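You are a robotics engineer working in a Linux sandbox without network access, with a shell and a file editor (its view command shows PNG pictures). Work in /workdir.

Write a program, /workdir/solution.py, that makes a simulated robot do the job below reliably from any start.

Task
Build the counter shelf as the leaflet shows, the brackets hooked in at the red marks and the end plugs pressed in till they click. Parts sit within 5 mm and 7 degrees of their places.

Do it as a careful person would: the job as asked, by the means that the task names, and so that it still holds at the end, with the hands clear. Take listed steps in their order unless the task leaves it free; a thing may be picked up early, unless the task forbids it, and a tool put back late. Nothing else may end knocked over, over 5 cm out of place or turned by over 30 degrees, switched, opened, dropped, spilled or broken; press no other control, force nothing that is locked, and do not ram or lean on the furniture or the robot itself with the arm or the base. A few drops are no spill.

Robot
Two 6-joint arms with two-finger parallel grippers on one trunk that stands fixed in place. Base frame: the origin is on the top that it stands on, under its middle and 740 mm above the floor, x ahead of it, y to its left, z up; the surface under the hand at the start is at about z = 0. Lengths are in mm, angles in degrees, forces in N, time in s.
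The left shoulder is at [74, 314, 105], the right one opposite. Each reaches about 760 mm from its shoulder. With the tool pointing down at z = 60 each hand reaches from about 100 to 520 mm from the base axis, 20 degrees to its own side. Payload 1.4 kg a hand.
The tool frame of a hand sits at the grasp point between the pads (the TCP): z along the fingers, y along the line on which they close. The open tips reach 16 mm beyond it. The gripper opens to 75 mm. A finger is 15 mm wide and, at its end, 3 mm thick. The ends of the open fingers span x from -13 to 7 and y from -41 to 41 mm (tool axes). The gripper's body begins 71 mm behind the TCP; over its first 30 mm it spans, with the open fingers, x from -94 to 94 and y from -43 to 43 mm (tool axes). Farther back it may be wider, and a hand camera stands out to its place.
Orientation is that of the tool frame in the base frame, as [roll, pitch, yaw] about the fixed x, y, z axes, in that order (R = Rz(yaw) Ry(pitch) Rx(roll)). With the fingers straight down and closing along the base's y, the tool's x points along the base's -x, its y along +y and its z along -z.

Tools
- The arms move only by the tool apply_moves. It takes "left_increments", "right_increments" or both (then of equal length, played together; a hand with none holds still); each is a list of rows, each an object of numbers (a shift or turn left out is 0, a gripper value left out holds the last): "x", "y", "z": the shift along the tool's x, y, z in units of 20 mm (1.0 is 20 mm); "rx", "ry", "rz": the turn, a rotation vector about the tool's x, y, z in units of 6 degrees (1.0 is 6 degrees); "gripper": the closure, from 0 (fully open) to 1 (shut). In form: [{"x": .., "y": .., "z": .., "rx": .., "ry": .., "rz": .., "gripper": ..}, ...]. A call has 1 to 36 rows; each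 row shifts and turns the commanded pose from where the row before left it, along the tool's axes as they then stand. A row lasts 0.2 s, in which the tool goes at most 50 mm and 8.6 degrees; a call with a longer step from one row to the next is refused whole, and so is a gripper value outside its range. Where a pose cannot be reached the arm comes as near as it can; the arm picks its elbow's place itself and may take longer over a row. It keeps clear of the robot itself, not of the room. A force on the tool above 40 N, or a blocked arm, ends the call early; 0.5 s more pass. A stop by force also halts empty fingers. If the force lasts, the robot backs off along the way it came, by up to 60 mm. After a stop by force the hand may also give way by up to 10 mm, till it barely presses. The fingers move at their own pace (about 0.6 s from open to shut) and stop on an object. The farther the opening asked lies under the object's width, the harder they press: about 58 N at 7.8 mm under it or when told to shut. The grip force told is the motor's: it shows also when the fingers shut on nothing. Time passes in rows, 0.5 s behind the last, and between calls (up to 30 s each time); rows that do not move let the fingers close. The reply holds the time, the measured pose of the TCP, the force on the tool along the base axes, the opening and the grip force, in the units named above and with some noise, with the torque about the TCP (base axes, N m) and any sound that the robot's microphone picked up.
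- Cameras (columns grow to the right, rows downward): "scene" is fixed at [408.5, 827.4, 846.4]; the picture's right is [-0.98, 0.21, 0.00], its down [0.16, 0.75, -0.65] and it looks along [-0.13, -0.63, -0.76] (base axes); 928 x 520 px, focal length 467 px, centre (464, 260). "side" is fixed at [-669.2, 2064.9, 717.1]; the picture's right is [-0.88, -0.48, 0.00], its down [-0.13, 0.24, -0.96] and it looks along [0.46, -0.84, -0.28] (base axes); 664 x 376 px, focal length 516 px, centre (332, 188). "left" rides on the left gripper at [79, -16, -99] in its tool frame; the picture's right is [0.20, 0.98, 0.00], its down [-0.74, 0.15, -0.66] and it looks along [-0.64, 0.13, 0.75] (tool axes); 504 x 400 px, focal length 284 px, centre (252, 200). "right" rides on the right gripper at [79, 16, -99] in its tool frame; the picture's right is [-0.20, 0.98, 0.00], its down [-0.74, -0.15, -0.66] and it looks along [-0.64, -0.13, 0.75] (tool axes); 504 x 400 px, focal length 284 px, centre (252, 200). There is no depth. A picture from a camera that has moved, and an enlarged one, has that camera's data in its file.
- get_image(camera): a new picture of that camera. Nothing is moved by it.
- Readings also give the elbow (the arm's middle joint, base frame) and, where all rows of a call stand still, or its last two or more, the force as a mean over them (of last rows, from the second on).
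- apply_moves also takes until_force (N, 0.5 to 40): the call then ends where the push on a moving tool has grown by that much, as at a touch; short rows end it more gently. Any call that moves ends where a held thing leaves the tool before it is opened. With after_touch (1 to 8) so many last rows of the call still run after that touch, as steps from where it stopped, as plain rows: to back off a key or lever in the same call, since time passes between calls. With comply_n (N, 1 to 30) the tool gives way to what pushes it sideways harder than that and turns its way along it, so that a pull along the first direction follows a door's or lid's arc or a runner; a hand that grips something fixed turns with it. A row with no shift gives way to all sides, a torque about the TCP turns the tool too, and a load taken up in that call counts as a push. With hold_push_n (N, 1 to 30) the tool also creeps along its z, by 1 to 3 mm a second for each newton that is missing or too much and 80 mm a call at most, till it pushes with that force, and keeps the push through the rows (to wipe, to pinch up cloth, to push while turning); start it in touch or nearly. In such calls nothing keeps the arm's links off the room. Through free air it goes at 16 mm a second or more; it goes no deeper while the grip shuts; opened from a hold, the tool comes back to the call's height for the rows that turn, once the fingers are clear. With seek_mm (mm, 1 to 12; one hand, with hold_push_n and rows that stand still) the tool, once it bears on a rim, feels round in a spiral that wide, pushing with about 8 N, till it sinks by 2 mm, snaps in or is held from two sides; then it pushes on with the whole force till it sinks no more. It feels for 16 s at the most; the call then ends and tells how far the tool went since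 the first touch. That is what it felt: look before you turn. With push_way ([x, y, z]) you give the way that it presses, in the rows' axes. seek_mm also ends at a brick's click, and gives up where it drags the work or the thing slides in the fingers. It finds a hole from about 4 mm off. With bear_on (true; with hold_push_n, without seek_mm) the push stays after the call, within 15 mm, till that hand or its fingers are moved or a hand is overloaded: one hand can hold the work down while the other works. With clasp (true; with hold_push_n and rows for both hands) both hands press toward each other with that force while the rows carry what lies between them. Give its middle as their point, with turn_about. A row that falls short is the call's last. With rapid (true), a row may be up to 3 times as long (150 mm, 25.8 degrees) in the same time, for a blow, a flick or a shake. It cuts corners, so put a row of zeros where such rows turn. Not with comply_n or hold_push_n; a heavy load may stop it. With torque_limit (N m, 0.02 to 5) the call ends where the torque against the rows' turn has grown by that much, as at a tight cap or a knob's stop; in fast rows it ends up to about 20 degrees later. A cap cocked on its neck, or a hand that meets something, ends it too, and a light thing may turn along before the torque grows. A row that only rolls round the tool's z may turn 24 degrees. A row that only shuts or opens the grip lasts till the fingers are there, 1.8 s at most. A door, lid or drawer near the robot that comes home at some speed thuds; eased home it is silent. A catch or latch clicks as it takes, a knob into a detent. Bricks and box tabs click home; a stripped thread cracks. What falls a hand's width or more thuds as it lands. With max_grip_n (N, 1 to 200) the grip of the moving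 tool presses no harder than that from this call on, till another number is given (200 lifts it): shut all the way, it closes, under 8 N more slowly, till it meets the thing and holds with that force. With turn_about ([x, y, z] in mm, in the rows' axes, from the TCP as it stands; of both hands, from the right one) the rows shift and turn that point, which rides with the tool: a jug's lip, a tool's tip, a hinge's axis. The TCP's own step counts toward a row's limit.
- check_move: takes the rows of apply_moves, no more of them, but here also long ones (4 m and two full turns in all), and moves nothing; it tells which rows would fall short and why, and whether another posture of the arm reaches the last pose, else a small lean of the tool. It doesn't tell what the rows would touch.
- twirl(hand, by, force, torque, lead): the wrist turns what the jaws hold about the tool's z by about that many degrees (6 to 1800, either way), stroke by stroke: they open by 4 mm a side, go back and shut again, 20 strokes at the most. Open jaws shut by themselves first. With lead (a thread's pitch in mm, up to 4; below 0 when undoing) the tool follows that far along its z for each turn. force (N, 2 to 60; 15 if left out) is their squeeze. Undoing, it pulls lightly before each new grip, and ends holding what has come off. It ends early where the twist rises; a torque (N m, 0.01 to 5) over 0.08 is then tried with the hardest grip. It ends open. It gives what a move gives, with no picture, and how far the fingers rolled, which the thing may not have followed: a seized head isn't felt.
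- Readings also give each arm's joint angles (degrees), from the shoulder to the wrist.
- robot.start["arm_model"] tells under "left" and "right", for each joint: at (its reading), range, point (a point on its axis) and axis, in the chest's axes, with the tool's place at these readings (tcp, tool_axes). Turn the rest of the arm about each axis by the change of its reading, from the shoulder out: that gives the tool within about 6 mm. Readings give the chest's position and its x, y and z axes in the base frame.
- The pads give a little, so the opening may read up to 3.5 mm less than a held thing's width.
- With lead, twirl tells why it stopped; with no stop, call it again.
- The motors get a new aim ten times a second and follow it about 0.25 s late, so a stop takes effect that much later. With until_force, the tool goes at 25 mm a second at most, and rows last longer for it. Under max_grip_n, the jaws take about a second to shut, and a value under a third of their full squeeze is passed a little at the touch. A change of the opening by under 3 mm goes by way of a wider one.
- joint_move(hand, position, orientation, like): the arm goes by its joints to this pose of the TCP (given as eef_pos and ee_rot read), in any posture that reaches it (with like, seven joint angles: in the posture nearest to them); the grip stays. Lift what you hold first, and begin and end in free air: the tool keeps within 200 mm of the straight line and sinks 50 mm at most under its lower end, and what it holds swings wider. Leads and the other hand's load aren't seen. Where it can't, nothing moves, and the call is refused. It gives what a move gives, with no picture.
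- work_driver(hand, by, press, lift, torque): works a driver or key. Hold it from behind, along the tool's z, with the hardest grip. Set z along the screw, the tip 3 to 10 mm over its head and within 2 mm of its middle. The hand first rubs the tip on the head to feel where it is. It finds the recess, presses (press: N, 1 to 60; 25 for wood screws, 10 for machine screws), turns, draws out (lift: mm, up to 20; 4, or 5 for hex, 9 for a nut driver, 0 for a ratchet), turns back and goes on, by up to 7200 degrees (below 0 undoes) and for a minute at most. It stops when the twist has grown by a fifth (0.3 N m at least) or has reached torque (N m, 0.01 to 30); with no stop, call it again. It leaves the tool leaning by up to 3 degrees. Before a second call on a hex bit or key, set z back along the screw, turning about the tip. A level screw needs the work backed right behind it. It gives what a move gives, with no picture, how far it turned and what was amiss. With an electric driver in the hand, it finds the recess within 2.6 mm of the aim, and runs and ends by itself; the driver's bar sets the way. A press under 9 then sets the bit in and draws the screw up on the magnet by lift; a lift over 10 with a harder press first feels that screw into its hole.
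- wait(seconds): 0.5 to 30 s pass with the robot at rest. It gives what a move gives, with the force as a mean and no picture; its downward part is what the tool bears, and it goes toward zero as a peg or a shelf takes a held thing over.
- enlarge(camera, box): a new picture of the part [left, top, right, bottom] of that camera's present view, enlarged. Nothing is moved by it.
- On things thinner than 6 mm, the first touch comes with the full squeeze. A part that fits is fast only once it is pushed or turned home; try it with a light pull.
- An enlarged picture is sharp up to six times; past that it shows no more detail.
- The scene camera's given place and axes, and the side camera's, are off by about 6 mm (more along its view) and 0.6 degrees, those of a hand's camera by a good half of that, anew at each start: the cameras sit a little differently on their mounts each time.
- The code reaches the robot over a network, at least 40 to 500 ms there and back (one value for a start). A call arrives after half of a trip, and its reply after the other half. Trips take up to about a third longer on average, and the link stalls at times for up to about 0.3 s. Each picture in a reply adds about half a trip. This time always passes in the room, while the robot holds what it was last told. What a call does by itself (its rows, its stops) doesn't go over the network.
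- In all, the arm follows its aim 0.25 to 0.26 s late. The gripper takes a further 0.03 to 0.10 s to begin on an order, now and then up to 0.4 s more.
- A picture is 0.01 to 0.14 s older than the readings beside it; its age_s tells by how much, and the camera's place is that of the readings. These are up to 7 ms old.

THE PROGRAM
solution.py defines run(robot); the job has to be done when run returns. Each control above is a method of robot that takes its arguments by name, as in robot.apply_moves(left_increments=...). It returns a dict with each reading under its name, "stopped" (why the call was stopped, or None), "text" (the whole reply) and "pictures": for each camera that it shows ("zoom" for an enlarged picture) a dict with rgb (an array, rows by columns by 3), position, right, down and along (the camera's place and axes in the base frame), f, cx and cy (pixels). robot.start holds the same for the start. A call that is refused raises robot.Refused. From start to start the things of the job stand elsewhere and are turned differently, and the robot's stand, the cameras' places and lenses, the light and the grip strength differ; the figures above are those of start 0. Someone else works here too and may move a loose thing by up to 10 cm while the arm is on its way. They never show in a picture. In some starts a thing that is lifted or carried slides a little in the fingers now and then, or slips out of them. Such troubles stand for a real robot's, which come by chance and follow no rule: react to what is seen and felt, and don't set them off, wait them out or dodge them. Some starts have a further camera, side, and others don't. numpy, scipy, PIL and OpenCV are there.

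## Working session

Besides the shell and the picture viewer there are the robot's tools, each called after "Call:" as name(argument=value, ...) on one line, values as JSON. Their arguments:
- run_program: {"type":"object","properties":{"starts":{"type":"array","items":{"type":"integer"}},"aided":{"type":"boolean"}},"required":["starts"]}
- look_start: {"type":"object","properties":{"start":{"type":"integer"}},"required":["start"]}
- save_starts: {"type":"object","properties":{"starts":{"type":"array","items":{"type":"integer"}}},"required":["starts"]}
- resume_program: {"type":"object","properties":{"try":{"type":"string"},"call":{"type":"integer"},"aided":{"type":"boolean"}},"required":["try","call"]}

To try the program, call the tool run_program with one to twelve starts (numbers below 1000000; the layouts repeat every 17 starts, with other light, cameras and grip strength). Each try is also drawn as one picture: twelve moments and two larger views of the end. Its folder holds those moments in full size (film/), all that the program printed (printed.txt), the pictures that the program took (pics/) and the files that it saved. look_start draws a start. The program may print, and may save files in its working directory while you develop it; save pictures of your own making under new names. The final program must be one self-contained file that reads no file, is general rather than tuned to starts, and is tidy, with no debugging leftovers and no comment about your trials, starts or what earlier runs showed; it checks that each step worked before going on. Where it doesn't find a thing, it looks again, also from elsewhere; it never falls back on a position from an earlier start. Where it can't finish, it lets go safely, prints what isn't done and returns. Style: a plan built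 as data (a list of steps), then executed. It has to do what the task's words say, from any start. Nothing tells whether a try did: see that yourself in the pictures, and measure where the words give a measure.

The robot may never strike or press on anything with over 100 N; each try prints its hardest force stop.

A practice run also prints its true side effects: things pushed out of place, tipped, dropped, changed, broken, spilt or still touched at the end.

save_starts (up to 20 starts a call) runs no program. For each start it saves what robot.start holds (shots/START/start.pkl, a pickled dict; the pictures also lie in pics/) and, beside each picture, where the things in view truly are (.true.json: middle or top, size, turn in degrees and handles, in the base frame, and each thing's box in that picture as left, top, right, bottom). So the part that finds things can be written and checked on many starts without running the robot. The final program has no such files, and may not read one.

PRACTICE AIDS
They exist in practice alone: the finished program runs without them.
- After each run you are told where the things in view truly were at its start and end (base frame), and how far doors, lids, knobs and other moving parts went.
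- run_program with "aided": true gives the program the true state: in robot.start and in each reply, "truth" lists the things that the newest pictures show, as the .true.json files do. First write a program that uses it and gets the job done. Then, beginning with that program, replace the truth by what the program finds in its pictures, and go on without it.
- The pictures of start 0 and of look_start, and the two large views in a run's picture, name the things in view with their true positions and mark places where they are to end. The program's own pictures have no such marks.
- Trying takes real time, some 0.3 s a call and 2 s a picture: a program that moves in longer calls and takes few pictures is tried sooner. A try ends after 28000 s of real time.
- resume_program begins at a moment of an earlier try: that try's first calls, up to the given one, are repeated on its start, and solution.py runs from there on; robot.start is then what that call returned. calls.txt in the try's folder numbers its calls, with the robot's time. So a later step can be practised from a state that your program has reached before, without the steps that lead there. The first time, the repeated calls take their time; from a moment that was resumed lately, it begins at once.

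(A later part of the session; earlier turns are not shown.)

```bash
cd /workdir && cat src/j_plinth.py && sed -n 1,60p runs/036_start177/log.txt | grep -v " mv " | cut -c1-220; ls runs/036_start177 | head -40
```

```text
# ---------------------------------------------------------------------------
# The plinth: both hands carry it by its sockets to where the arms can build on it
# ---------------------------------------------------------------------------

class Carriage:
    """Plans on a lattice of the plinth's places (x, y, z, yaw), and carries it."""

    AXES = (np.arange(140, 331, 6), np.arange(-192, 229, 12), np.array([0, 30, 50, 74]), np.arange(-180, 180, 7.5))

    def __init__(self, world, plinth):
        self.world, self.plinth, self.places = world, plinth, grid(*self.AXES)
        self.holds = some(grasps("plinth"), grasps("plinth").pose[:, 2, 2] < -0.8)
        self.room, self.spare = self.clearances().ravel(), max(8, 14 - 2 * world.setbacks)
        nodes = np.arange(len(self.places)).reshape([len(axis) for axis in self.AXES])
        _, y, z, yaw = self.places.T
        crowding = np.cos(np.radians(yaw)) * (y + SOCKET_Y * np.cos(np.radians(yaw)))    # the sockets in line, and off to one side
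        self.toll = 1 + (z / 35) ** 3 + (crowding / 70) ** 2 + 0.2 * np.maximum(0, 14 - self.room) ** 2 + 300 * np.maximum(0, 4 - self.room)
        raised = nodes[:, :, 1:]
        steps = [(raised[:-1], raised[1:], 6), (raised[:, :-1], raised[:, 1:], 12), (nodes[:, :, :-1], raised, 20),
                 (raised, np.roll(raised, 1, 3), 20)]
        steps = np.hstack([[a.ravel(), b.ravel(), np.full(a.size, length)] for a, b, length in steps])
        self.steps = steps[:, self.room[steps[:2]].min(0) > -8]
        self.goal = (self.strain(self.places) + 12 * np.maximum(0, 7 - self.room)).argmin()

    def clearances(self):
        """How far the plinth stays from other things, all over the lattice."""
        xs, ys, zs, yaws = self.AXES
        others = [self.world.room, *(b for b in self.world.things if b is not self.plinth), *(arm.links[0] for arm in self.world.arms)]
        cells = grid(range(-60, 541, 3), range(-405, 442, 3), 0, 1).astype(np.float32)
        underside = grid(np.linspace(-170, 170, 24), np.linspace(-85, 85, 12), 0)
        pieces = [p for p in solids(others).astype(np.float32) if (p @ cells[::23].T).max(0).min() < 60]
        room = np.empty([len(axis) for axis in self.AXES], np.float32)
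        for k, z in enumerate(zs):
            cells[:, 2] = z + 1
            distance = functools.reduce(np.minimum, ((planes @ cells.T).max(0) for planes in pieces))
            for j, yaw in enumerate(yaws):
                u, v = ((grid(xs, ys)[:, None] + apply(turn(z=yaw), underside)[:, :2] + (61.5, 406.5)) // 3).astype(int).T
                room[:, :, k, j] = distance.reshape(201, -1)[u, v].min(0).reshape(len(xs), -1)
        return room

    def now(self):
        return np.r_[self.plinth.pose[:2, 3], 0, heading(self.plinth.pose)]

    def strain(self, places):
        """How far places are from the one that suits the arms best: facing the robot, well ahead, near its middle."""
        trays = np.mean([b.middle for b in self.world.things if "tray" in b.name], 0)
        x, y, z, yaw = np.transpose(places)
        ahead = abs(x - min(trays[0] - 60, 325)) + 1.5 * np.maximum(0, 272 - x)
        return ahead + 0.25 * abs(y - trays[1] + np.clip(trays[1], -45, 45)) + 3 * abs(wrap(yaw + 90)) + 99 * z

    def paths_from(self, start):
        """The cost of getting from a place to each node, and a function that gives the plinth's poses on the way there."""
        a, b, length = self.steps
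        toll = self.toll + 2 * np.sin(self.places @ RANDOM.normal(0, (0.01, 0.01, 0, 0.03))) ** 2 * (self.world.setbacks > 0)
        away = self.places - start
        costs, previous = dijkstra(coo_matrix((length * (toll[a] + toll[b]), (a, b)), shape=2 * toll.shape), False,
                                   norm(np.c_[away[:, :3], 3 * wrap(away[:, 3])]).argmin(), True)

        def path(*nodes):
            while previous[nodes[0]] >= 0:
                nodes = (previous[nodes[0]], *nodes)
            places = np.vstack([start, start + (0, 0, 25, 0), self.places[list(nodes[1:])]])
            places[:, 3] = np.unwrap(places[:, 3], period=360)
            places = np.repeat(places, 2, 0)
            for _ in range(3):
                places[1:-1] = (places[:-2] + places[1:-1] + places[2:]) / 3
            return np.array([level(*p) for p in places])

        return costs + cost_of(abs(wrap(away[:, 3])) < 120), path

    def pairs(self, path):
        """For the left hand's holds against the right one's: how well the two serve all along a path."""
        left, right = arms = self.world.arms
        holds, poses = self.holds, path[np.linspace(0, len(path) - 1, 4 + len(path) // 8).astype(int)]
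        stations = [(T, 0, 0) for T in poses[1:-1]] + grip_stations(poses[0], self.spare) + grip_stations(poses[-1], self.spare)
        easy = [ease(arm, holds, stations, self.world.blockers(arm, [self.plinth, *arm.other.bodies])) for arm in arms]
        value = np.outer(*easy) * (np.outer(holds.pose[:, 0, 3], holds.pose[:, 0, 3]) < 0)
        for T in poses:
            p, q = (arm.posture(T @ holds.pose) for arm in arms)
            for j in np.nonzero(value.any(0))[0]:
                i, ghost = np.nonzero(value[:, j])[0], right.ghost(q[j], 55)
                value[i, j] *= left.apart(p[i], ghost, 55) > max(3, 15 - 2 * self.world.setbacks)
        return value

    def plan(self):
        """The next carry, as a path and a grasp for each arm: to the goal, or else to a stop where the hands change sockets."""
        places, (costs, path_to), (rests, path_back) = self.places, self.paths_from(self.now()), self.paths_from(self.places[self.goal])
        end = self.goal
        if costs[end] == np.inf or not self.pairs(path_to(end)).any():
            nodes = np.nonzero((places[:, 2] == 0) & (self.room > 4) & (costs < np.inf) & (np.minimum(costs, rests) > 250))[0]
            nodes = nodes[cheapest(np.minimum(costs + rests, 3e4)[nodes] / 2e4 - np.minimum(self.room[nodes], 11) / 15, len(nodes))]
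            nodes = nodes[np.sort(np.unique(places[nodes] // (30, 36, 1, 7.5), axis=0, return_index=True)[1])[:90]]
            worth = np.array([self.pairs(path_to(node)).max() for node in nodes]) * np.minimum(self.room[nodes], 11) / (3000 + costs[nodes])
            onward = [self.pairs(path_back(node)).max() / (3000 + rests[node]) if w and rests[node] < np.inf else 0 for node, w in zip(nodes, worth)]
            if not worth.any():
                raise Failed("no way to carry the plinth")
            end = nodes[(worth * (onward if any(onward) else RANDOM.random(len(nodes)) / (30 + abs(wrap(places[nodes, 3] + 90))))).argmax()]
        value = self.pairs(path_to(end))
        best = np.unravel_index(cheapest(3 * cost_of(value.ravel()), 1)[0], value.shape)
        return path_to(end), {arm: some(self.holds, k) for arm, k in zip(self.world.arms, best)}

    def stands_well(self, carries):
        return self.strain(self.now()) < self.strain(self.places[self.goal]) + 22 + 8 * max(0, carries - 1)

    @staticmethod
    def between(holds):
        """The place on the table under the plinth as the hands hold it."""
        now, own = np.array([(complex(*arm.hand.pose[:2, 3]), complex(*grasp.pose[:2, 3])) for arm, grasp in holds.items()]).T
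        angle = np.angle((now[0] - now[1]) / (own[0] - own[1]))
        middle = now.mean() - own.mean() * np.exp(1j * angle)
        return level(middle.real, middle.imag, 0, np.degrees(angle))

    def steer(self, T, holds, landing):
        self.world.play({arm: arm.line(T @ grasp.pose, -arm.carrying * landing, strength=2, fade=6) for arm, grasp in holds.items()}, rapid=True)
        for arm, grasp in holds.items():
            note("carry", difference(arm.hand.pose, T @ grasp.pose), arm.force)
            arm.learn(T @ grasp.pose, 0 if landing else 0.7)

    def carry(self, path, holds):
        world, plinth = self.world, self.plinth
        for arm, grasp in holds.items():
            leg = Leg(arm, grasp, grasp.pose, self.spare)
            reach_for(leg, plinth)
            shut_on(leg, plinth)
        for arm in holds:
            arm.carrying = np.array([0, 0, PARTS["plinth"].weight / 2])
        try:
            world.play({arm: arm.led([arm.aim(q, arm.carrying) for q in arm.posture(path[path[:, 2, 3] > 14] @ grasp.pose)]) for arm, grasp in holds.items()})
            for _ in range(2):
                self.steer(shift(z=16) @ path[-1], holds, False)
            self.steer(shift(z=-2) @ path[-1], holds, True)
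        except Failed:
            self.steer(shift(z=-2) @ self.between(holds), holds, True)
        finally:
            for arm in holds:
                arm.carrying = np.zeros(3)
            plinth.pose = self.between(holds)
            world.belief.loosen(plinth, (4, 4, 1, 0.3, 0.3, 1.5), upright_axes(plinth), keep=0)
        for arm in holds:
            let_go(arm)
        for arm in holds:
            world.look(arm, [plinth])
        for arm in holds:
            park(arm)


def set_plinth(world, step, built):
    """Carries the plinth till it faces the robot and stands where the arms reach all of the shelf."""
    (plinth,) = world.find("plinth")
    carriage = Carriage(world, plinth)
    for carries in range(6):
        note("plinth", carriage.now(), "goal", carriage.places[carriage.goal])
        if carriage.stands_well(carries):
            built[step.name] = plinth
            return
        path, holds = carriage.plan()
        note("carry to", path[-1][:2, 3], heading(path[-1]), "z", path[:, 2, 3].max(), *[(g.pose[0, 3].round().item(), g.pose[:3, 2].round(1).tolist(), g.width.item()) for g in holds.values()])
        carriage.carry(path, holds)
   25 c16 CHECKPOINT 0 cpu 1.03
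   25 c16 ===== plinth 0
   25 c17   pic1 scene 0.0s 
   25 c17 tray left tray [381.2 405.9 20.5] -89.89 0.19 [0.6 1.0 0.8 1.0 0.8 1.0]
   25 c17 tray right tray [252.4 -276.6 20.5] -89.18 0.07 [0.3 0.0 0.6 1.0 0.7 1.0]
   32 c20   pic2 left 0.5s upr0.4
   32 c20 leaflet [476.8 74.8 132.5] -89.68 0.07 0
   32 c21   pic3 scene 0.5s lef0.6 upr0.7 boa0.7
   37 c24   pic4 left 0.6s upr0.6 boa0.7
   37 c25   pic5 scene 0.8s lef0.6 upr0.8 boa0.7
   42 c28   pic6 left 0.8s boa1.0 upr0.6
   42 c28 leaflet [486.8 63.6 132.7] -88.95 0.08 0
   42 c28 try plinth [327.8 71.5 34.3] [-0.0 -0.0 1.0] 1.35 0.63 1
   42 c28 try plinth [256.7 139.9 34.3] [0.0 -0.0 1.0] 91.36 0.24 0
   42 c28 pegs [-9.7 -0.5]
   42 c28 try rail [435.0 432.6 22.1] [-0.0 -0.0 -1.0] 91.94 0.66 1
   42 c28 pegs [0.5 -0.5]
   42 c28 try rail [383.4 -340.9 22.5] [-0.0 0.0 1.0] -86.85 0.54 1
   42 c28 pegs [-5.6 -0.9]
   42 c28 try rail [423.3 -346.9 22.0] [-0.0 -0.0 -1.0] -89.00 0.37 1
   42 c28 pegs [0.0 -0.0]
   42 c28 try rail [486.6 436.2 14.1] [0.0 -1.0 0.0] -160.52 0.76 1
   42 c28 pegs [0.1 -0.9]
   42 c28 try rail [372.3 -303.1 23.6] [0.0 0.0 1.0] 93.01 0.42 2
   42 c28 pegs [0.5 -0.5]
   42 c28 try rail [424.3 437.6 24.3] [0.0 -0.1 1.0] 91.28 0.90 1
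   42 c28 pegs [0.1 -0.9]
   42 c28 try rail [312.8 -304.8 23.1] [-0.0 -0.0 1.0] 89.97 0.31 2
   42 c28 pegs [0.0 -0.0]
   42 c28 try rail [510.7 436.1 13.5] [0.0 -1.0 0.0] -155.15 0.56 1
   42 c28 pegs [0.0 -0.0]
   42 c28 try rail [433.9 436.2 15.8] [0.0 -1.0 0.0] -149.92 0.87 1
   42 c28 pegs [-0.9 0.1]
   42 c28 try rail [403.9 -339.4 23.3] [-0.0 -0.0 1.0] -87.49 0.50 1
   42 c28 pegs [-0.5 0.5]
   42 c28 try rail [363.6 -341.8 23.1] [-0.0 -0.0 1.0] -86.79 0.56 1
   42 c28 try bracket [338.6 384.8 33.7] [0.0 0.0 1.0] 1.71 0.77 1
   42 c28 try bracket [494.3 388.6 33.3] [-0.0 0.0 1.0] 1.58 0.78 1
   42 c28 try bracket [513.3 250.9 14.3] [0.2 0.3 0.9] -20.80 0.67 1
   42 c28 try bracket [536.9 237.0 13.1] [-0.0 0.3 0.9] 149.24 0.17 0
   42 c28 try bracket [500.4 251.8 13.1] [0.0 0.3 0.9] -23.75 0.27 0
   42 c28 try bracket [549.1 230.9 27.0] [-0.0 -0.0 1.0] 147.85 0.12 0
   42 c28 try bracket [523.8 290.1 27.0] [-0.0 0.0 1.0] -162.11 0.24 0
   42 c28 try bracket [532.0 263.9 13.1] [-0.0 0.3 0.9] 176.10 0.23 0
   42 c28 try bracket [188.1 -294.7 27.4] [0.1 0.3 0.9] 94.24 0.25 1
   42 c28 try bracket [478.5 274.1 13.1] [0.0 0.3 0.9] -30.78 0.14 0
   42 c28 try bracket [337.3 385.5 34.8] [0.0 0.0 1.0] 1.58 0.79 1
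   42 c28 try bracket [492.3 389.3 34.7] [-0.0 0.0 1.0] 1.48 0.77 1
   42 c28 try bracket [223.5 -256.4 35.1] [-0.0 -0.0 1.0] 1.12 0.04 0
   42 c28 try bracket [378.8 -253.3 35.6] [0.0 -0.0 1.0] 0.80 0.21 0
   42 c28 try bracket [357.7 386.0 39.9] [0.0 -0.0 -1.0] -178.42 0.12 0
calls.txt
ck_0.pkl
ck_1.pkl
ck_2.pkl
ck_3.pkl
ck_4.pkl
ck_5.pkl
ck_6.pkl
ck_7.pkl
ck_8.pkl
film
film.png
log.txt
o
pics
printed.txt
rec.pkl
solution.py
text.txt
truth.txt
```

```bash
cd /workdir && sed -n 375,458p src/d_vision.py; grep -n "note(" src/*.py
```

```text
        for slack in slacks:
            info, pull = np.zeros_like(prior), np.zeros(len(prior))
            for outline in outlines:
                S = self.screws(outline.body, outline.view.camera)
                H, g = outline.evidence(slack)
                info, pull = info + S.T @ H @ S, pull + S.T @ g
            gain = np.linalg.inv(np.eye(len(prior)) + info @ prior)
            stress = gain @ (pull + info @ state)
            state, cov = prior @ stress, prior @ gain
            self.restore((start[0], (cov + cov.T) / 2), state)
        return state, float(stress @ state)

    def guesses(self, outlines, count, tries, wide):
        """The best few distinct states from a search, coarse to fine, through what is still in doubt.

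        A wide search goes farther, and isn't made where so little shows that it would fit anywhere.
        """
        view = outlines[0].view
        root = np.linalg.cholesky(self.cov + 1e-6 * np.eye(len(self.cov))) * (1 + wide)
        lines = [o.lines() for o in outlines]
        skins = [apply(o.body.pose, o.skin) for o in outlines]
        pixels = np.vstack([line[1] for line in lines] + [view.project(s)[0] for s in skins])
        S = [self.screws(o.body, view.camera) @ root for o in outlines]
        J = np.vstack([view.flow(p) @ s for p, s in zip([line[0] for line in lines] + skins, S * 2)])
        normals = np.vstack([line[2] for line in lines])
        layer = np.round(np.arctan2(normals[:, 1], normals[:, 0]) * BINS / np.pi).astype(int) % BINS
        weight = np.concatenate([o.weight * np.where(o.crease, 0.6, 1) for o in outlines])
        colour = np.concatenate([o.colour for o in outlines])
        n = len(layer)
        _, size, axes = np.linalg.svd(J.reshape(-1, len(root)) / np.sqrt(len(J)), full_matrices=False)
        size, axes = size[:7][size[:7] > 0.7], axes[:7][size[:7] > 0.7]
        if not len(size) or size[0] < 1.5:
            return [np.zeros(len(root))]
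        if wide and weight[view.shows(pixels[:n])].sum() < 3 * np.log(np.maximum(1, size / 3)).sum():
            return []
        moves = (J @ axes.T).reshape(-1, len(size)).T.astype(np.float32)
        weight = (weight / weight.sum()).astype(np.float32)
        tint = np.where(colour >= RED, 3, 1).astype(np.float32)
        reach = 2.0
        while np.prod(np.maximum(1, 3.5 * size / reach)) > tries:
            reach *= 1.15
        tries = int(min(tries, 300 + 30 * np.prod(np.maximum(1, size))))
        trial = np.vstack([np.zeros(len(size)), 1.25 * RANDOM.standard_normal((tries, len(size)))])
        while True:
            score = -0.004 * (trial ** 2).sum(1)
            for k in range(0, len(trial), 1000):
                at = (trial[k:k + 1000].astype(np.float32) @ moves).reshape(-1, len(pixels), 2) + pixels.astype(np.float32)
                score[k:k + 1000] += view.agreement(at[:, :n], layer, weight, at[:, n:], colour, tint, reach)
            order = np.argsort(-score)[:600]
            last = reach <= 2
            kept = trial[order[:1]]
            for candidate in trial[order]:
                if len(kept) < (count if last else 24) and norm((kept - candidate) * size).min() > (6 if last else 0.8 * reach):
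                    kept = np.vstack([kept, candidate])
            if last:
                return [root @ axes.T @ k for k in kept]
            noise = RANDOM.standard_normal((len(kept), tries // 64, len(size))) * np.minimum(0.5 * reach / size, 0.6)
            trial = np.vstack([kept, (kept[:, None] + noise).reshape(-1, len(size))])
            reach *= 0.68

    def fit(self, view, bodies, scene, least=0.4, evidence=1.5, tries=4000, count=3, wide=False):
        """Fits the bodies to a view. Gives the outlines of those that it bears out; the others play no part."""
        def outlines(some, most, border=3):
            blockers = screens(scene)
            return [o for o in (Outline(view, b, blockers, most, border) for b in some) if len(o.point) > 3]

        start, best = self.snapshot(), (-np.inf,)
        rough = outlines(bodies, max(40, 180 // max(1, len(bodies))), -25)
        for state in self.guesses(rough, count + 3 * wide, tries * (1 + 2 * wide), wide) if rough else []:
            self.restore(start, state)
            for reach, slacks in ((9, (3, 3, 2)), (5, (1.5, 1, 0.5, 0))):
                fine = outlines([o.body for o in rough], 260)
                for outline in fine:
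                    outline.collect(reach)
                state, strain = self.solve(start, state, fine, slacks)
            if sum(o.weight.sum() for o in fine) > evidence:
                best = max(best, (support(fine) - 0.003 * strain / (1 + 3 * wide), state, fine), key=lambda b: b[0])
        if best[0] < 0.6 * least:
            self.restore(start)
            return []
        self.restore(start, best[1])
        good = [o for o in best[2] if support([o]) > least]
        self.solve(start, best[1], good, (0,))
        return good
src/d_vision.py:297:    note("turns", np.array(totals))
src/g_world.py:170:                        note("re-found", root.name, size, before, *found.values())
src/g_xsurvey.py:434:        note("pegs", np.array(votes))
src/g_xsurvey.py:450:            note("tray", kind, bodies[0].middle, heading(T), score, np.array(verdicts))
src/g_xsurvey.py:472:        note("leaflet", leaflet.middle, heading(leaflet.pose), *self.verdict(leaflet, self.shots))
src/g_xsurvey.py:529:            note("tally", share, borne, shown)
src/g_xsurvey.py:536:        note("try", kind, body.middle, body.pose[2, :3], heading(body.pose, 1), share, good)
src/i_skills.py:5:def note(*words):
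src/i_skills.py:40:        note("pre", miss)
src/i_skills.py:46:        note("at", miss)
src/i_skills.py:53:    note("low", arm.glide(T, push=push, pace=2, strength=2, fade=4), arm.force)
src/i_skills.py:54:    note("rub", arm.rub(shift(*way) @ T, push + max(0.4 * norm(push), 0.6) * unit(way), strength=1.5, fade=4), arm.force)
src/i_skills.py:58:    note("drag", arm.name, (part.pose @ tool)[:3, 2], part.middle, push, way)
src/i_skills.py:76:        note("low", arm.glide(part.pose @ leg.entry @ shift(z=6), push=(0, 0, -1.5), strength=2, fade=6), arm.force)
src/i_skills.py:78:    note("gap", arm.gap, grasp.width)
src/i_skills.py:104:            note("back", back, arm.glide(arm.hand.pose @ shift(z=-back), pace=4, strength=2, fade=4))
src/i_skills.py:131:    note("in hand", np.array([fit[0] for fit in fits]))
src/i_skills.py:141:    note("slid", difference(inv(before), inv(part.local)))
src/i_skills.py:153:    note("lift", arm.glide(shift(z=LIFT) @ arm.hand.pose, pace=4, strength=2.2, fade=4))
src/i_skills.py:162:    note("down", arm.glide(shift(z=-2) @ T @ inv(part.local), push=(0, 0, -1), pace=2))
src/i_skills.py:193:    note("offer", giver.hover(leg.at @ inv(part.local), pace=5, fade=6))
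src/i_skills.py:209:    note("leg", leg.arm.name, leg.grasp.pose[:3, 3], leg.grasp.pose[:3, 2], leg.grasp.pose[:3, 0], leg.grasp.width, leg.grasp.firmness, leg.spare, norm(rotvec(inv(leg.entry) @ leg.grasp.pose)))
src/i_skills.py:281:        note("watcher", watcher in self.eyes)
src/i_skills.py:289:            note("miss", miss, "doubt", self.doubt())
src/i_skills.py:307:        note("stage", stage, effort, self.miss(stage), self.arm.force)
src/i_skills.py:317:            note("feel", self.arm.rub(T, 1.5 * ahead, via=shifts(zigzag) @ T, pace=0.7, strength=2, fade=2), self.arm.force)
src/i_skills.py:346:            note("final", self.miss(None), difference(part.pose, self.goal(None)), part in seen)
src/i_skills.py:367:                note("press", force, arm.force, world.clicked)
src/i_skills.py:377:        note("first", self.miss(0), "doubt", self.doubt())
src/j_plinth.py:116:            note("carry", difference(arm.hand.pose, T @ grasp.pose), arm.force)
src/j_plinth.py:152:        note("plinth", carriage.now(), "goal", carriage.places[carriage.goal])
src/j_plinth.py:157:        note("carry to", path[-1][:2, 3], heading(path[-1]), "z", path[:, 2, 3].max(), *[(g.pose[0, 3].round().item(), g.pose[:3, 2].round(1).tolist(), g.width.item()) for g in holds.values()])
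src/k_plan.py:24:                    note(part.middle, trip.cost, trip.taking, [leg.arm.name for leg in trip.legs])
src/k_plan.py:147:        note("=====", step.name, attempt)
src/k_plan.py:159:            note("FAILED", failure)
```

```bash
cd /workdir && cat src/g_xsurvey.py | sed -n 395,598p; grep -v " mv \| try \|pegs\|tally" runs/036_start177/log.txt | sed -n 14,110p | cut -c1-200
```

```text
            along = anchor[:3, np.ptp(shape.corners, axis=0).argmax()]
            rolls = np.outer(RANDOM.uniform(-180, 180, len(T[own])), np.r_[0, 0, 0, along])
            T[own] = spun(spun(np.tile(anchor, (len(rolls), 1, 1)), rolls, shape.centre), RANDOM.normal(0, (0, 0, 0, 0, 0, 18), rolls.shape), shape.centre)
            middles[own] = RANDOM.normal(apply(anchor, shape.centre), 50, (len(rolls), 3))
        T[:, :3, 3] = middles - T[:, :3, :3] @ shape.centre
        around = [world.plates, *(b for b in world.things if b.name not in ("upright", "plug") or not world.is_built(b))]
        around = around + [world.room] if shape.radius > 100 else [b for b in around if b.name != "leaflet"]
        low = [b for b in around if apply(b.pose, b.shape.corners)[:, 2].min() < 60]
        return settled(shape, T, around) if low == around else np.vstack([settled(shape, T[::2], around), settled(shape, T[1::2], low)])

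    def oddness(self, kind, middles):
        """How far some places are, from 0 to 1, from where the missing parts of a kind can have got to since they fell."""
        anchors = [b.anchor for b in self.lost if b.name == kind]
        if len(anchors) < STOCK[kind].count - len(self.world.find(kind)) or any(anchor is None for anchor in anchors):
            return np.zeros(len(middles))
        away = np.min([norm((middles - fall)[:, :2]) - self.scatter(fall) for fall in (apply(T, SHAPES[kind].centre) for T in anchors)], 0)
        return np.clip((away - 0.3 * SHAPES[kind].radius) / 120, 0, 1)

    def bear_out(self, bodies, shots, wide=False):
        for shot in shots:
            self.world.belief.fit(shot.view, bodies, self.world.things + shot.robot, tries=1500, count=2, wide=wide)

    def views(self, body):
        """Each view with what may hide a thing in it."""
        return [(shot.view, screens([b for b in self.world.things if b is not body] + shot.robot)) for shot in self.shots]

    def face_up(self, rail):
        """Turns a rail over if its pegs show on the other side of the bar."""
        over = rail.pose @ FLIPS["rail"][1]
        bar, votes = solids([rail])[:1], []
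        ground = solids([self.world.table, *(b for b in self.world.things if b.name in FIXTURES)])
        for T in (rail.pose, over):
            pegs, vote = apply(T, grid((-PEG_X, PEG_X), (-1, 1), (-3, -5))), 0
            for shot in self.shots:
                eye, (tint, shown) = shot.view.camera.pose[:3, 3], shot.tint(pegs, GREEN)
                apart = ~hidden(eye, 2 * pegs - eye, (bar - (0, 0, 0, 1.5), np.array([[*rail.middle, 130]])))
                vote += (tint - 0.4) @ (shown & apart)
            sunk = -clearance(np.c_[pegs, np.zeros(len(pegs))][None], np.eye(4), ground)[0]
            votes.append(vote + 0.5 * T[2, 2] - len(self.shots) * np.clip(sunk - 2, 0, 3))
        note("pegs", np.array(votes))
        if votes[1] > votes[0]:
            rail.pose = over

    def find_tray(self, kind):
        """Looks for a loaded tray in the newest shot, whose camera may still be well off."""
        world, shot = self.world, self.shots[-1]
        wobble = 0.1 if shot.view.camera is world.camera else 0.6
        found = search([shot], loaded(kind), self.guesses(kind), STOCK[kind].reach, lambda T, reach: 0, wobble)
        for T, score in list(zip(*found))[:2]:
            start = world.belief.snapshot()
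            bodies = [world.add(kind, level(*T[:2, 3], 0, heading(T)), (15, 15, 0.3, 0.1, 0.1, 2.5))]
            for part in ("upright", "board"):
                bodies.append(world.add(part, holders(part, kind)[0], (1, 0.4), bodies[0]))
            self.bear_out(bodies, [shot])
            verdicts = [self.verdict(b, [shot]) for b in bodies]
            note("tray", kind, bodies[0].middle, heading(T), score, np.array(verdicts))
            if all(good for _, good in verdicts[1:]) and np.mean([v[0] for v in verdicts]) > 0.5:
                self.bear_out(bodies, self.shots[-2::-1], wide=True)
                for body in bodies[1:]:
                    world.belief.attach(body, None)
                return
            for body in bodies:
                world.remove(body)
            world.belief.restore(start)

    def find_leaflet(self):
        """It stands between the trays, just before the wall. Its print is too easily taken for edges to tell about the cameras."""
        world = self.world
        for body in world.find("leaflet"):
            world.remove(body)
        x, y, _ = np.mean([b.middle for b in world.things if b.name in TRAYS], 0)
        leaflet = world.add("leaflet", level(x + 130, y, 0, -90), (8, 8, 0.3, 0.1, 0.1, 1.5))
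        start = world.belief.snapshot()
        self.bear_out([leaflet], self.shots)
        fitted = leaflet.pose
        world.belief.restore(start)
        leaflet.pose = fitted
        note("leaflet", leaflet.middle, heading(leaflet.pose), *self.verdict(leaflet, self.shots))
        world.set_wall()

    def candidates(self, kind):
        """Poses in which a missing thing seems to lie. For the small parts the best spots are searched again."""
        world, stock, shape = self.world, STOCK[kind], SHAPES[kind]
        earlier = np.reshape([b.pose for b in self.lost if b.name == kind], (-1, 4, 4))
        stowed = np.reshape([b.pose @ H for b in world.things if b.name in TRAYS for H in holders(kind, b.name)], (-1, 4, 4))

        def merit(T, reach):
            """A thing mostly stands upright on something; a patch of its colour amid bare table speaks for it."""
            middles = T[:, :3, :3] @ shape.centre + T[:, :3, 3]
            room = clearance(bulk(shape), T, solids([world.table, *world.things]), 10.0) if len(T) < 1000 else 0
            there = (abs(T[:, None] - earlier)[:, :, :3].max(3).max(2) < 4).any(1)
            return ((0.12 + 0.07 * self.bareness(middles)) * self.tinted(middles, shape.pieces[0][1]) + 0.04 * (T[:, 2, 2] > 0.9)
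                    - 0.03 * np.maximum(0, abs(room) - 1 - 0.5 * reach) * ~there - 0.15 * self.oddness(kind, middles))

        T, scores = search(self.shots, shape, np.vstack([self.guesses(kind), earlier, stowed]), stock.reach, merit, 0.1 if stock.zone else 0.6)
        if kind in ("bracket", "plug"):
            best = T[:stock.count - len(world.find(kind)) + 1]
            more = self.guesses(kind, best[:, :3, :3] @ shape.centre + best[:, :3, 3])
            more = search(self.shots, shape, more, 0.7 * stock.reach, merit, 0.6, len(best) + 1)
            T, scores = np.vstack([T, more[0]]), np.r_[scores, more[1]]
        vacant = [H for H in stowed if all(norm(b.middle - apply(H, shape.centre)) > 30 for b in world.find(kind))]
        return [T[k] for k in distinct(shape, T, scores, 3, stock.count + 6, 3) if scores[k] > 0.16] + vacant

    def place(self, kind, T):
        """Adds a thing, fitted to the shots. One that seems to rest on the table is taken to."""
        shape, spread = SHAPES[kind], (1.5, 2)
        up = max((rest[2, :3] for rest in rests(kind)), key=lambda up: up @ T[2, :3])
        flat = nudged(T, np.r_[0, 0, 0, np.degrees(np.cross(T[:3, :3] @ up, (0, 0, 1)))], apply(T, shape.centre))
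        height = apply(flat, shape.corners)[:, 2].min()
        if STOCK[kind].zone or (up @ T[2, :3] > 0.985 and height < 4.5):
            T, spread = shift(z=-height) @ flat, (3, 3, 0.3, 0.1, 0.1, 1) if STOCK[kind].zone else (1.5, 1.5, 0.5, 0.7, 0.7, 2)
        body = self.world.add(kind, T, spread)
        self.bear_out([body], self.shots)
        if kind == "rail":
            self.face_up(body)
        if kind in ("board", "upright"):
            body.pose = body.pose @ turned_over(body, FLIPS[kind], self.views(body))[0]
            self.world.belief.loosen(body, (1.5, 0.7), keep=0)
            self.bear_out([body], self.shots[-3:])
        return body

    def adopt(self, body):
        """Takes a thing that was found for the nearest one of its kind that was lost."""
        for lost in sorted((b for b in self.lost if b.name == body.name), key=lambda b: norm(b.middle - body.middle))[:1]:
            body.anchor, body.origin, body.strayed = lost.anchor, lost.origin, True
            self.lost.remove(lost)

    def trial(self, kind, T):
        """How well a thing at a pose is borne out and how likely it is there, from how many places, and the thing as fitted."""
        world = self.world
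        start, body = world.belief.snapshot(), self.place(kind, T)
        share, good = self.verdict(body, self.shots)
        if kind == "board":
            borne, shown = tally(body, self.views(body))
            note("tally", share, borne, shown)
            share = min(share, 0.4 + 2 * borne / (shown + 40))
        world.remove(body)
        world.belief.restore(start)
        share *= 1 - 0.25 * (clearance(shell(body.shape), body.pose, solids([world.table, *world.things]))[0] > 4.5)
        errors = sum(b.name == kind and abs(b.pose - body.pose)[:3].max(0) @ (9, 9, 9, 1) < 10 for b in world.errors)
        share -= 0.2 * self.oddness(kind, body.middle[None])[0] + 0.05 * min(errors, 3)
        note("try", kind, body.middle, body.pose[2, :3], heading(body.pose, 1), share, good)
        return share, good, body

    def rivals(self, body):
        """Other poses in which a thing would look much the same."""
        shape = body.shape
        yield from body.pose @ likenesses(shape) if body.name in ("bracket", "upright") else ()
        for side in (-1, 1) if shape.radius > 100 and body.name != "plinth" else ():
            slides = shifts(np.outer(side * np.arange(20, 100), np.eye(3)[np.ptp(shape.corners, axis=0).argmax()]))
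            T = body.pose @ np.vstack([slides @ flip for flip in FLIPS.get(body.name, [np.eye(4)])])
            yield T[rating(self.shots, shape, T, 300, 2).argmax()]
        for rest in rests(body.name) if body.name in ("bracket", "plug") else ():
            places = RANDOM.normal(body.middle, 2 + 0.05 * shape.radius, (1500, 3))
            twists = np.c_[places[:, :2], self.levels(places), 0 * places[:, :2], RANDOM.uniform(0, 360, 1500)]
            T = spun(np.tile(rest, (1500, 1, 1)), twists, shape.centre)
            yield T[rating(self.shots, shape, T, 70, 1.5).argmax()]

    def find(self, kind):
        """Adds the things of a kind that two shots bear out; a doubtful one is kept as a hunch."""
        world, stock, spots = self.world, STOCK[kind], []
        trials = sorted((self.trial(kind, T) for T in self.candidates(kind)), key=lambda trial: -trial[0])
        for share, _, body in list(trials):
            if len(spots) <= stock.count - len(world.find(kind)) and all(norm(body.middle - spot) > 20 for spot in spots):
                spots.append(body.middle)
                trials += [self.trial(kind, T) for T in self.rivals(body)] if 0.36 < share < 0.8 else []
        taken, floors = [], solids([b for b in world.things if b.name in FIXTURES[:3]])
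        floors[..., 3] -= 20 * (floors[..., 2] < -0.9)
        for share, good, body in sorted(trials, key=lambda trial: -trial[0]):
            others = np.vstack([floors, solids([b for b in world.things + taken if b.name not in FIXTURES])])
            if kind in self.missing() and clearance(bulk(body.shape), body.pose, others)[0] > -3 - 0.4 * self.round:
                if share > stock.proof * (1 - 0.015 * self.round) + 0.025 * max(0, 5 - self.round) * bool(self.lost) and good > 1:
                    self.adopt(self.place(kind, body.pose))
                elif share > 0.7 * stock.proof:
                    taken.append(body)
                    checks = sum(norm(body.middle - middle) < 15 for middle in self.checked)
                    self.hunches.append((share / stock.proof - 0.25 * checks, kind, body.middle))

    def complete(self, rounds=10):
        """Gives whether all things are found."""
        world = self.world
        try:
            for self.round in range(rounds):
                for look in (self.look_from_afar, self.look_from_near):
                    look()
                    for kind in TRAYS if not world.find("leaflet") else ():
                        if kind in self.missing():
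                            self.find_tray(kind)
                if (not world.find("leaflet") or (self.round == 2 and not world.find("plinth"))) and not set(TRAYS) & set(self.missing()):
                    self.find_leaflet()
                for promise, _, middle in sorted((h for h in self.hunches if h[1] in self.missing()), key=lambda h: -h[0])[:2]:
                    if promise > 0.7 + 0.2 * (self.round < 4):
                        self.check(middle)
                if self.round >= (1 if self.lost else 2) and world.find("leaflet"):
                    self.hunches = []
                    for kind in self.missing():
                        self.find(kind)
                    if not self.missing():
                        break
        finally:
            for shot in list(self.shots):
                self.discard(shot)
            world.belief.cov[:len(world.first_doubt), :len(world.first_doubt)] += 0.02 * world.first_doubt
        return not self.missing()
   85 c34   pic8 left 0.4s lef0.6 upr0.5 boa0.6
   89 c37   pic9 left 0.4s lef0.4 boa0.8
   91 c40   pic10 left 0.4s upr0.4
   91 c41   pic11 scene 0.6s pli0.7
  129 c44   pic12 left 0.5s upr0.6 boa0.7
  137 c47   pic13 left 0.5s lef0.7 boa0.4 rai0.7 bra0.8
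  137 c48   pic14 scene 0.8s lef0.6 boa0.8 pli0.7 rai0.9 rai0.9 bra0.5
  142 c51   pic15 left 0.6s boa0.7
  142 c52   pic16 scene 0.2s lef0.6 upr0.8 boa0.8 pli0.8 rai0.9 rai0.5 bra0.8
  142 c53   pic17 scene 0.7s 
  178 c56   pic18 right 0.2s rig0.8 boa0.5
  178 c57   pic19 scene 0.6s 
  204 c60   pic20 right 0.6s boa0.7
  204 c61   pic21 scene 0.7s 
  237 c64   pic22 right 0.6s upr0.4 boa0.8 bra0.6
  242 c67   pic23 left 0.0s 
  245 c70   pic24 right 0.5s upr0.5 boa0.4 bra0.7
  245 c71   pic25 scene 0.8s 
  277 c75   pic26 right 0.6s upr0.5 boa0.7 bra0.6
  282 c78   pic27 right 0.4s 
  282 c79   pic28 scene 0.5s 
  285 c82   pic29 right 0.3s 
  285 c83   pic30 scene 0.5s 
  285 c84   pic31 scene 0.8s 
  312 c87   pic32 right 0.6s upr0.6 boa0.6 bra0.5
  317 c90   pic33 left 0.8s lef0.6 upr0.9 rai0.9 rai0.4 bra0.6 boa0.9
  317 c91   pic34 scene 0.9s lef0.5 boa0.7 pli0.8 rai0.7 bra0.6
  320 c94   pic35 left 0.5s lef0.4 upr0.8 pli0.4
  320 c95   pic36 scene 0.2s lef0.5 boa0.8 pli0.8 rai0.9 bra0.7
  320 c95 SURVEY rounds 10 missing ['bracket', 'plug'] cpu 237.79
  358 c99 plinth [323.5 64.4 0.0 -88.5] goal [290.0 12.0 0.0 -90.0]
  358 c99 carry to [290.0 12.0] -90.00 z 30.00 (-120.0, [0.0, 0.3, -0.9], 37.0) (120.0, [0.0, 0.5, -0.9], 37.0)
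  366 c103 re-found plinth 8 0.00 0.86
  366 c103   pic37 left 0.5s *pli0.9
  366 c103 pre [21.4 11.5 21.0 1.1 0.7 0.7]
  371 c106   pic38 left 0.4s lef0.7 boa0.4 *pli0.9 rai0.7 bra0.5
  371 c106 pre [-0.3 1.0 2.1 -0.2 0.3 -0.3]
  376 c108 at [-1.9 -0.3 -0.0 0.1 0.1 0.0]
  378 c109 gap 37.20 37.00
  383 c113 re-found plinth 20 0.00 0.59
  383 c113   pic39 right 0.6s upr0.5 bra0.5 *pli0.6
  383 c113 pre [32.8 -12.9 34.0 -0.3 0.5 1.7]
  390 c116   pic40 right 0.3s upr0.5 *pli0.8 bra0.4
  390 c116 pre [-2.4 -2.2 -0.9 -0.1 0.7 0.1]
  395 c118 at [1.6 -0.7 0.9 0.3 -0.2 -0.2]
  396 c119 gap 36.90 37.00
  406 c123 carry [-12.9 1.9 -5.4 0.6 3.3 -2.1] [1.1 -2.1 -5.8]
  406 c123 carry [9.4 -6.0 -2.2 0.1 -1.2 -2.0] [-1.4 5.5 -0.1]
  409 c125 carry [-11.9 4.2 -2.8 1.2 3.2 -2.3] [3.3 -4.5 -5.9]
  409 c125 carry [8.2 -3.4 -1.9 0.6 -1.2 -2.3] [-4.6 8.1 1.1]
  414 c127 carry [-12.3 6.7 -6.1 3.0 2.4 -2.8] [5.1 -3.2 -1.0]
  414 c127 carry [4.2 -0.3 -12.5 1.0 0.8 -2.3] [-5.0 5.7 8.6]
  419 c132 back 34.00 [12.0 -4.9 4.7 -0.8 -3.4 2.2]
  425 c137 back 34.00 [-13.4 4.1 1.1 -1.3 1.9 2.7]
  425 c138 re-found plinth 20 0.00 0.62
  425 c138   pic41 left 0.7s lef0.7 boa0.8 rai0.5 *pli0.6
  425 c139 re-found plinth 20 0.00 0.62
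  425 c139   pic42 right 0.5s upr0.5 bra0.7 *pli0.6
  439 c147 plinth [297.6 0.7 0.0 -88.6] goal [290.0 12.0 0.0 -90.0]
  439 c147 CHECKPOINT 1 cpu 245.17
  439 c147 ===== left upright 0
  439 c147 [391.7 326.8 32.6] 0.35 0.32 ['left']
  439 c147 leg left [0.0 -5.9 141.0] [0.0 1.0 -0.2] [0.0 -0.2 -1.0] 26.20 0.97 18.00 0.00
  444 c151 re-found upright 3 0.00 0.90
  444 c151   pic43 left 0.6s *upr0.9
  444 c151 pre [6.7 37.4 36.5 -0.3 -0.8 0.0]
  451 c154   pic44 left 0.4s *upr0.9 rai0.6 rai0.6 bra1.0
  451 c154 pre [0.9 -0.4 3.6 -1.2 -0.4 -0.2]
  456 c156 at [3.7 -1.0 -0.0 0.3 -0.4 -0.2]
  460 c158 at [1.2 -1.3 -1.8 0.2 -0.1 0.2]
  461 c159 gap 25.70 26.20
  465 c161 lift [-1.1 3.0 -1.7 0.1 -0.0 -0.1]
  465 c162   pic45 left 0.5s *upr0.9 pli0.6
  465 c162 slid [-0.0 0.0 0.9 0.1 0.2 -0.1]
  475 c167   pic46 left 0.1s *upr1.0
  475 c167 slid [0.0 -0.2 -0.1 -0.1 -0.1 -0.0]
  475 c168   pic47 left 0.0s *upr0.9 MISS plinth
  475 c169 re-found upright 20 0.00 0.79
  475 c169   pic48 scene 0.4s *upr0.8
  475 c169 first [5.9 35.8 7.0] doubt [2.1 2.9 2.2]
  481 c171 watcher True
  481 c172 re-found plinth 3 0.00 0.77
  481 c172   pic49 right 0.8s *pli0.8 MISS upright
  481 c173   pic50 right 0.4s lef0.6 pli0.8 MISS upright
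  481 c174 re-found upright 8 0.00 0.91
  481 c174   pic51 left 0.2s *upr0.9 MISS plinth
  481 c175 re-found upright 8 0.00 0.71
  481 c175   pic52 scene 0.4s *upr0.7 *upr0.8
  490 c178   pic53 right 0.6s lef0.4 *pli0.7 MISS upright
  490 c179   pic54 right 0.5s pli0.6 MISS upright
  490 c180 re-found upright 8 0.43 0.92
  490 c180   pic55 left 0.3s *upr0.2 *upr0.9 MISS plinth
  490 c181 re-found upright 8 0.00 0.80
  490 c181   pic56 scene 0.3s *upr0.8
  490 c181 miss [1.1 2.2 2.3] doubt [1.6 1.9 1.4]
  495 c184   pic57 right 0.4s lef0.4 *pli0.8 MISS upright
  495 c185   pic58 right 0.4s pli0.9 MISS upright
```

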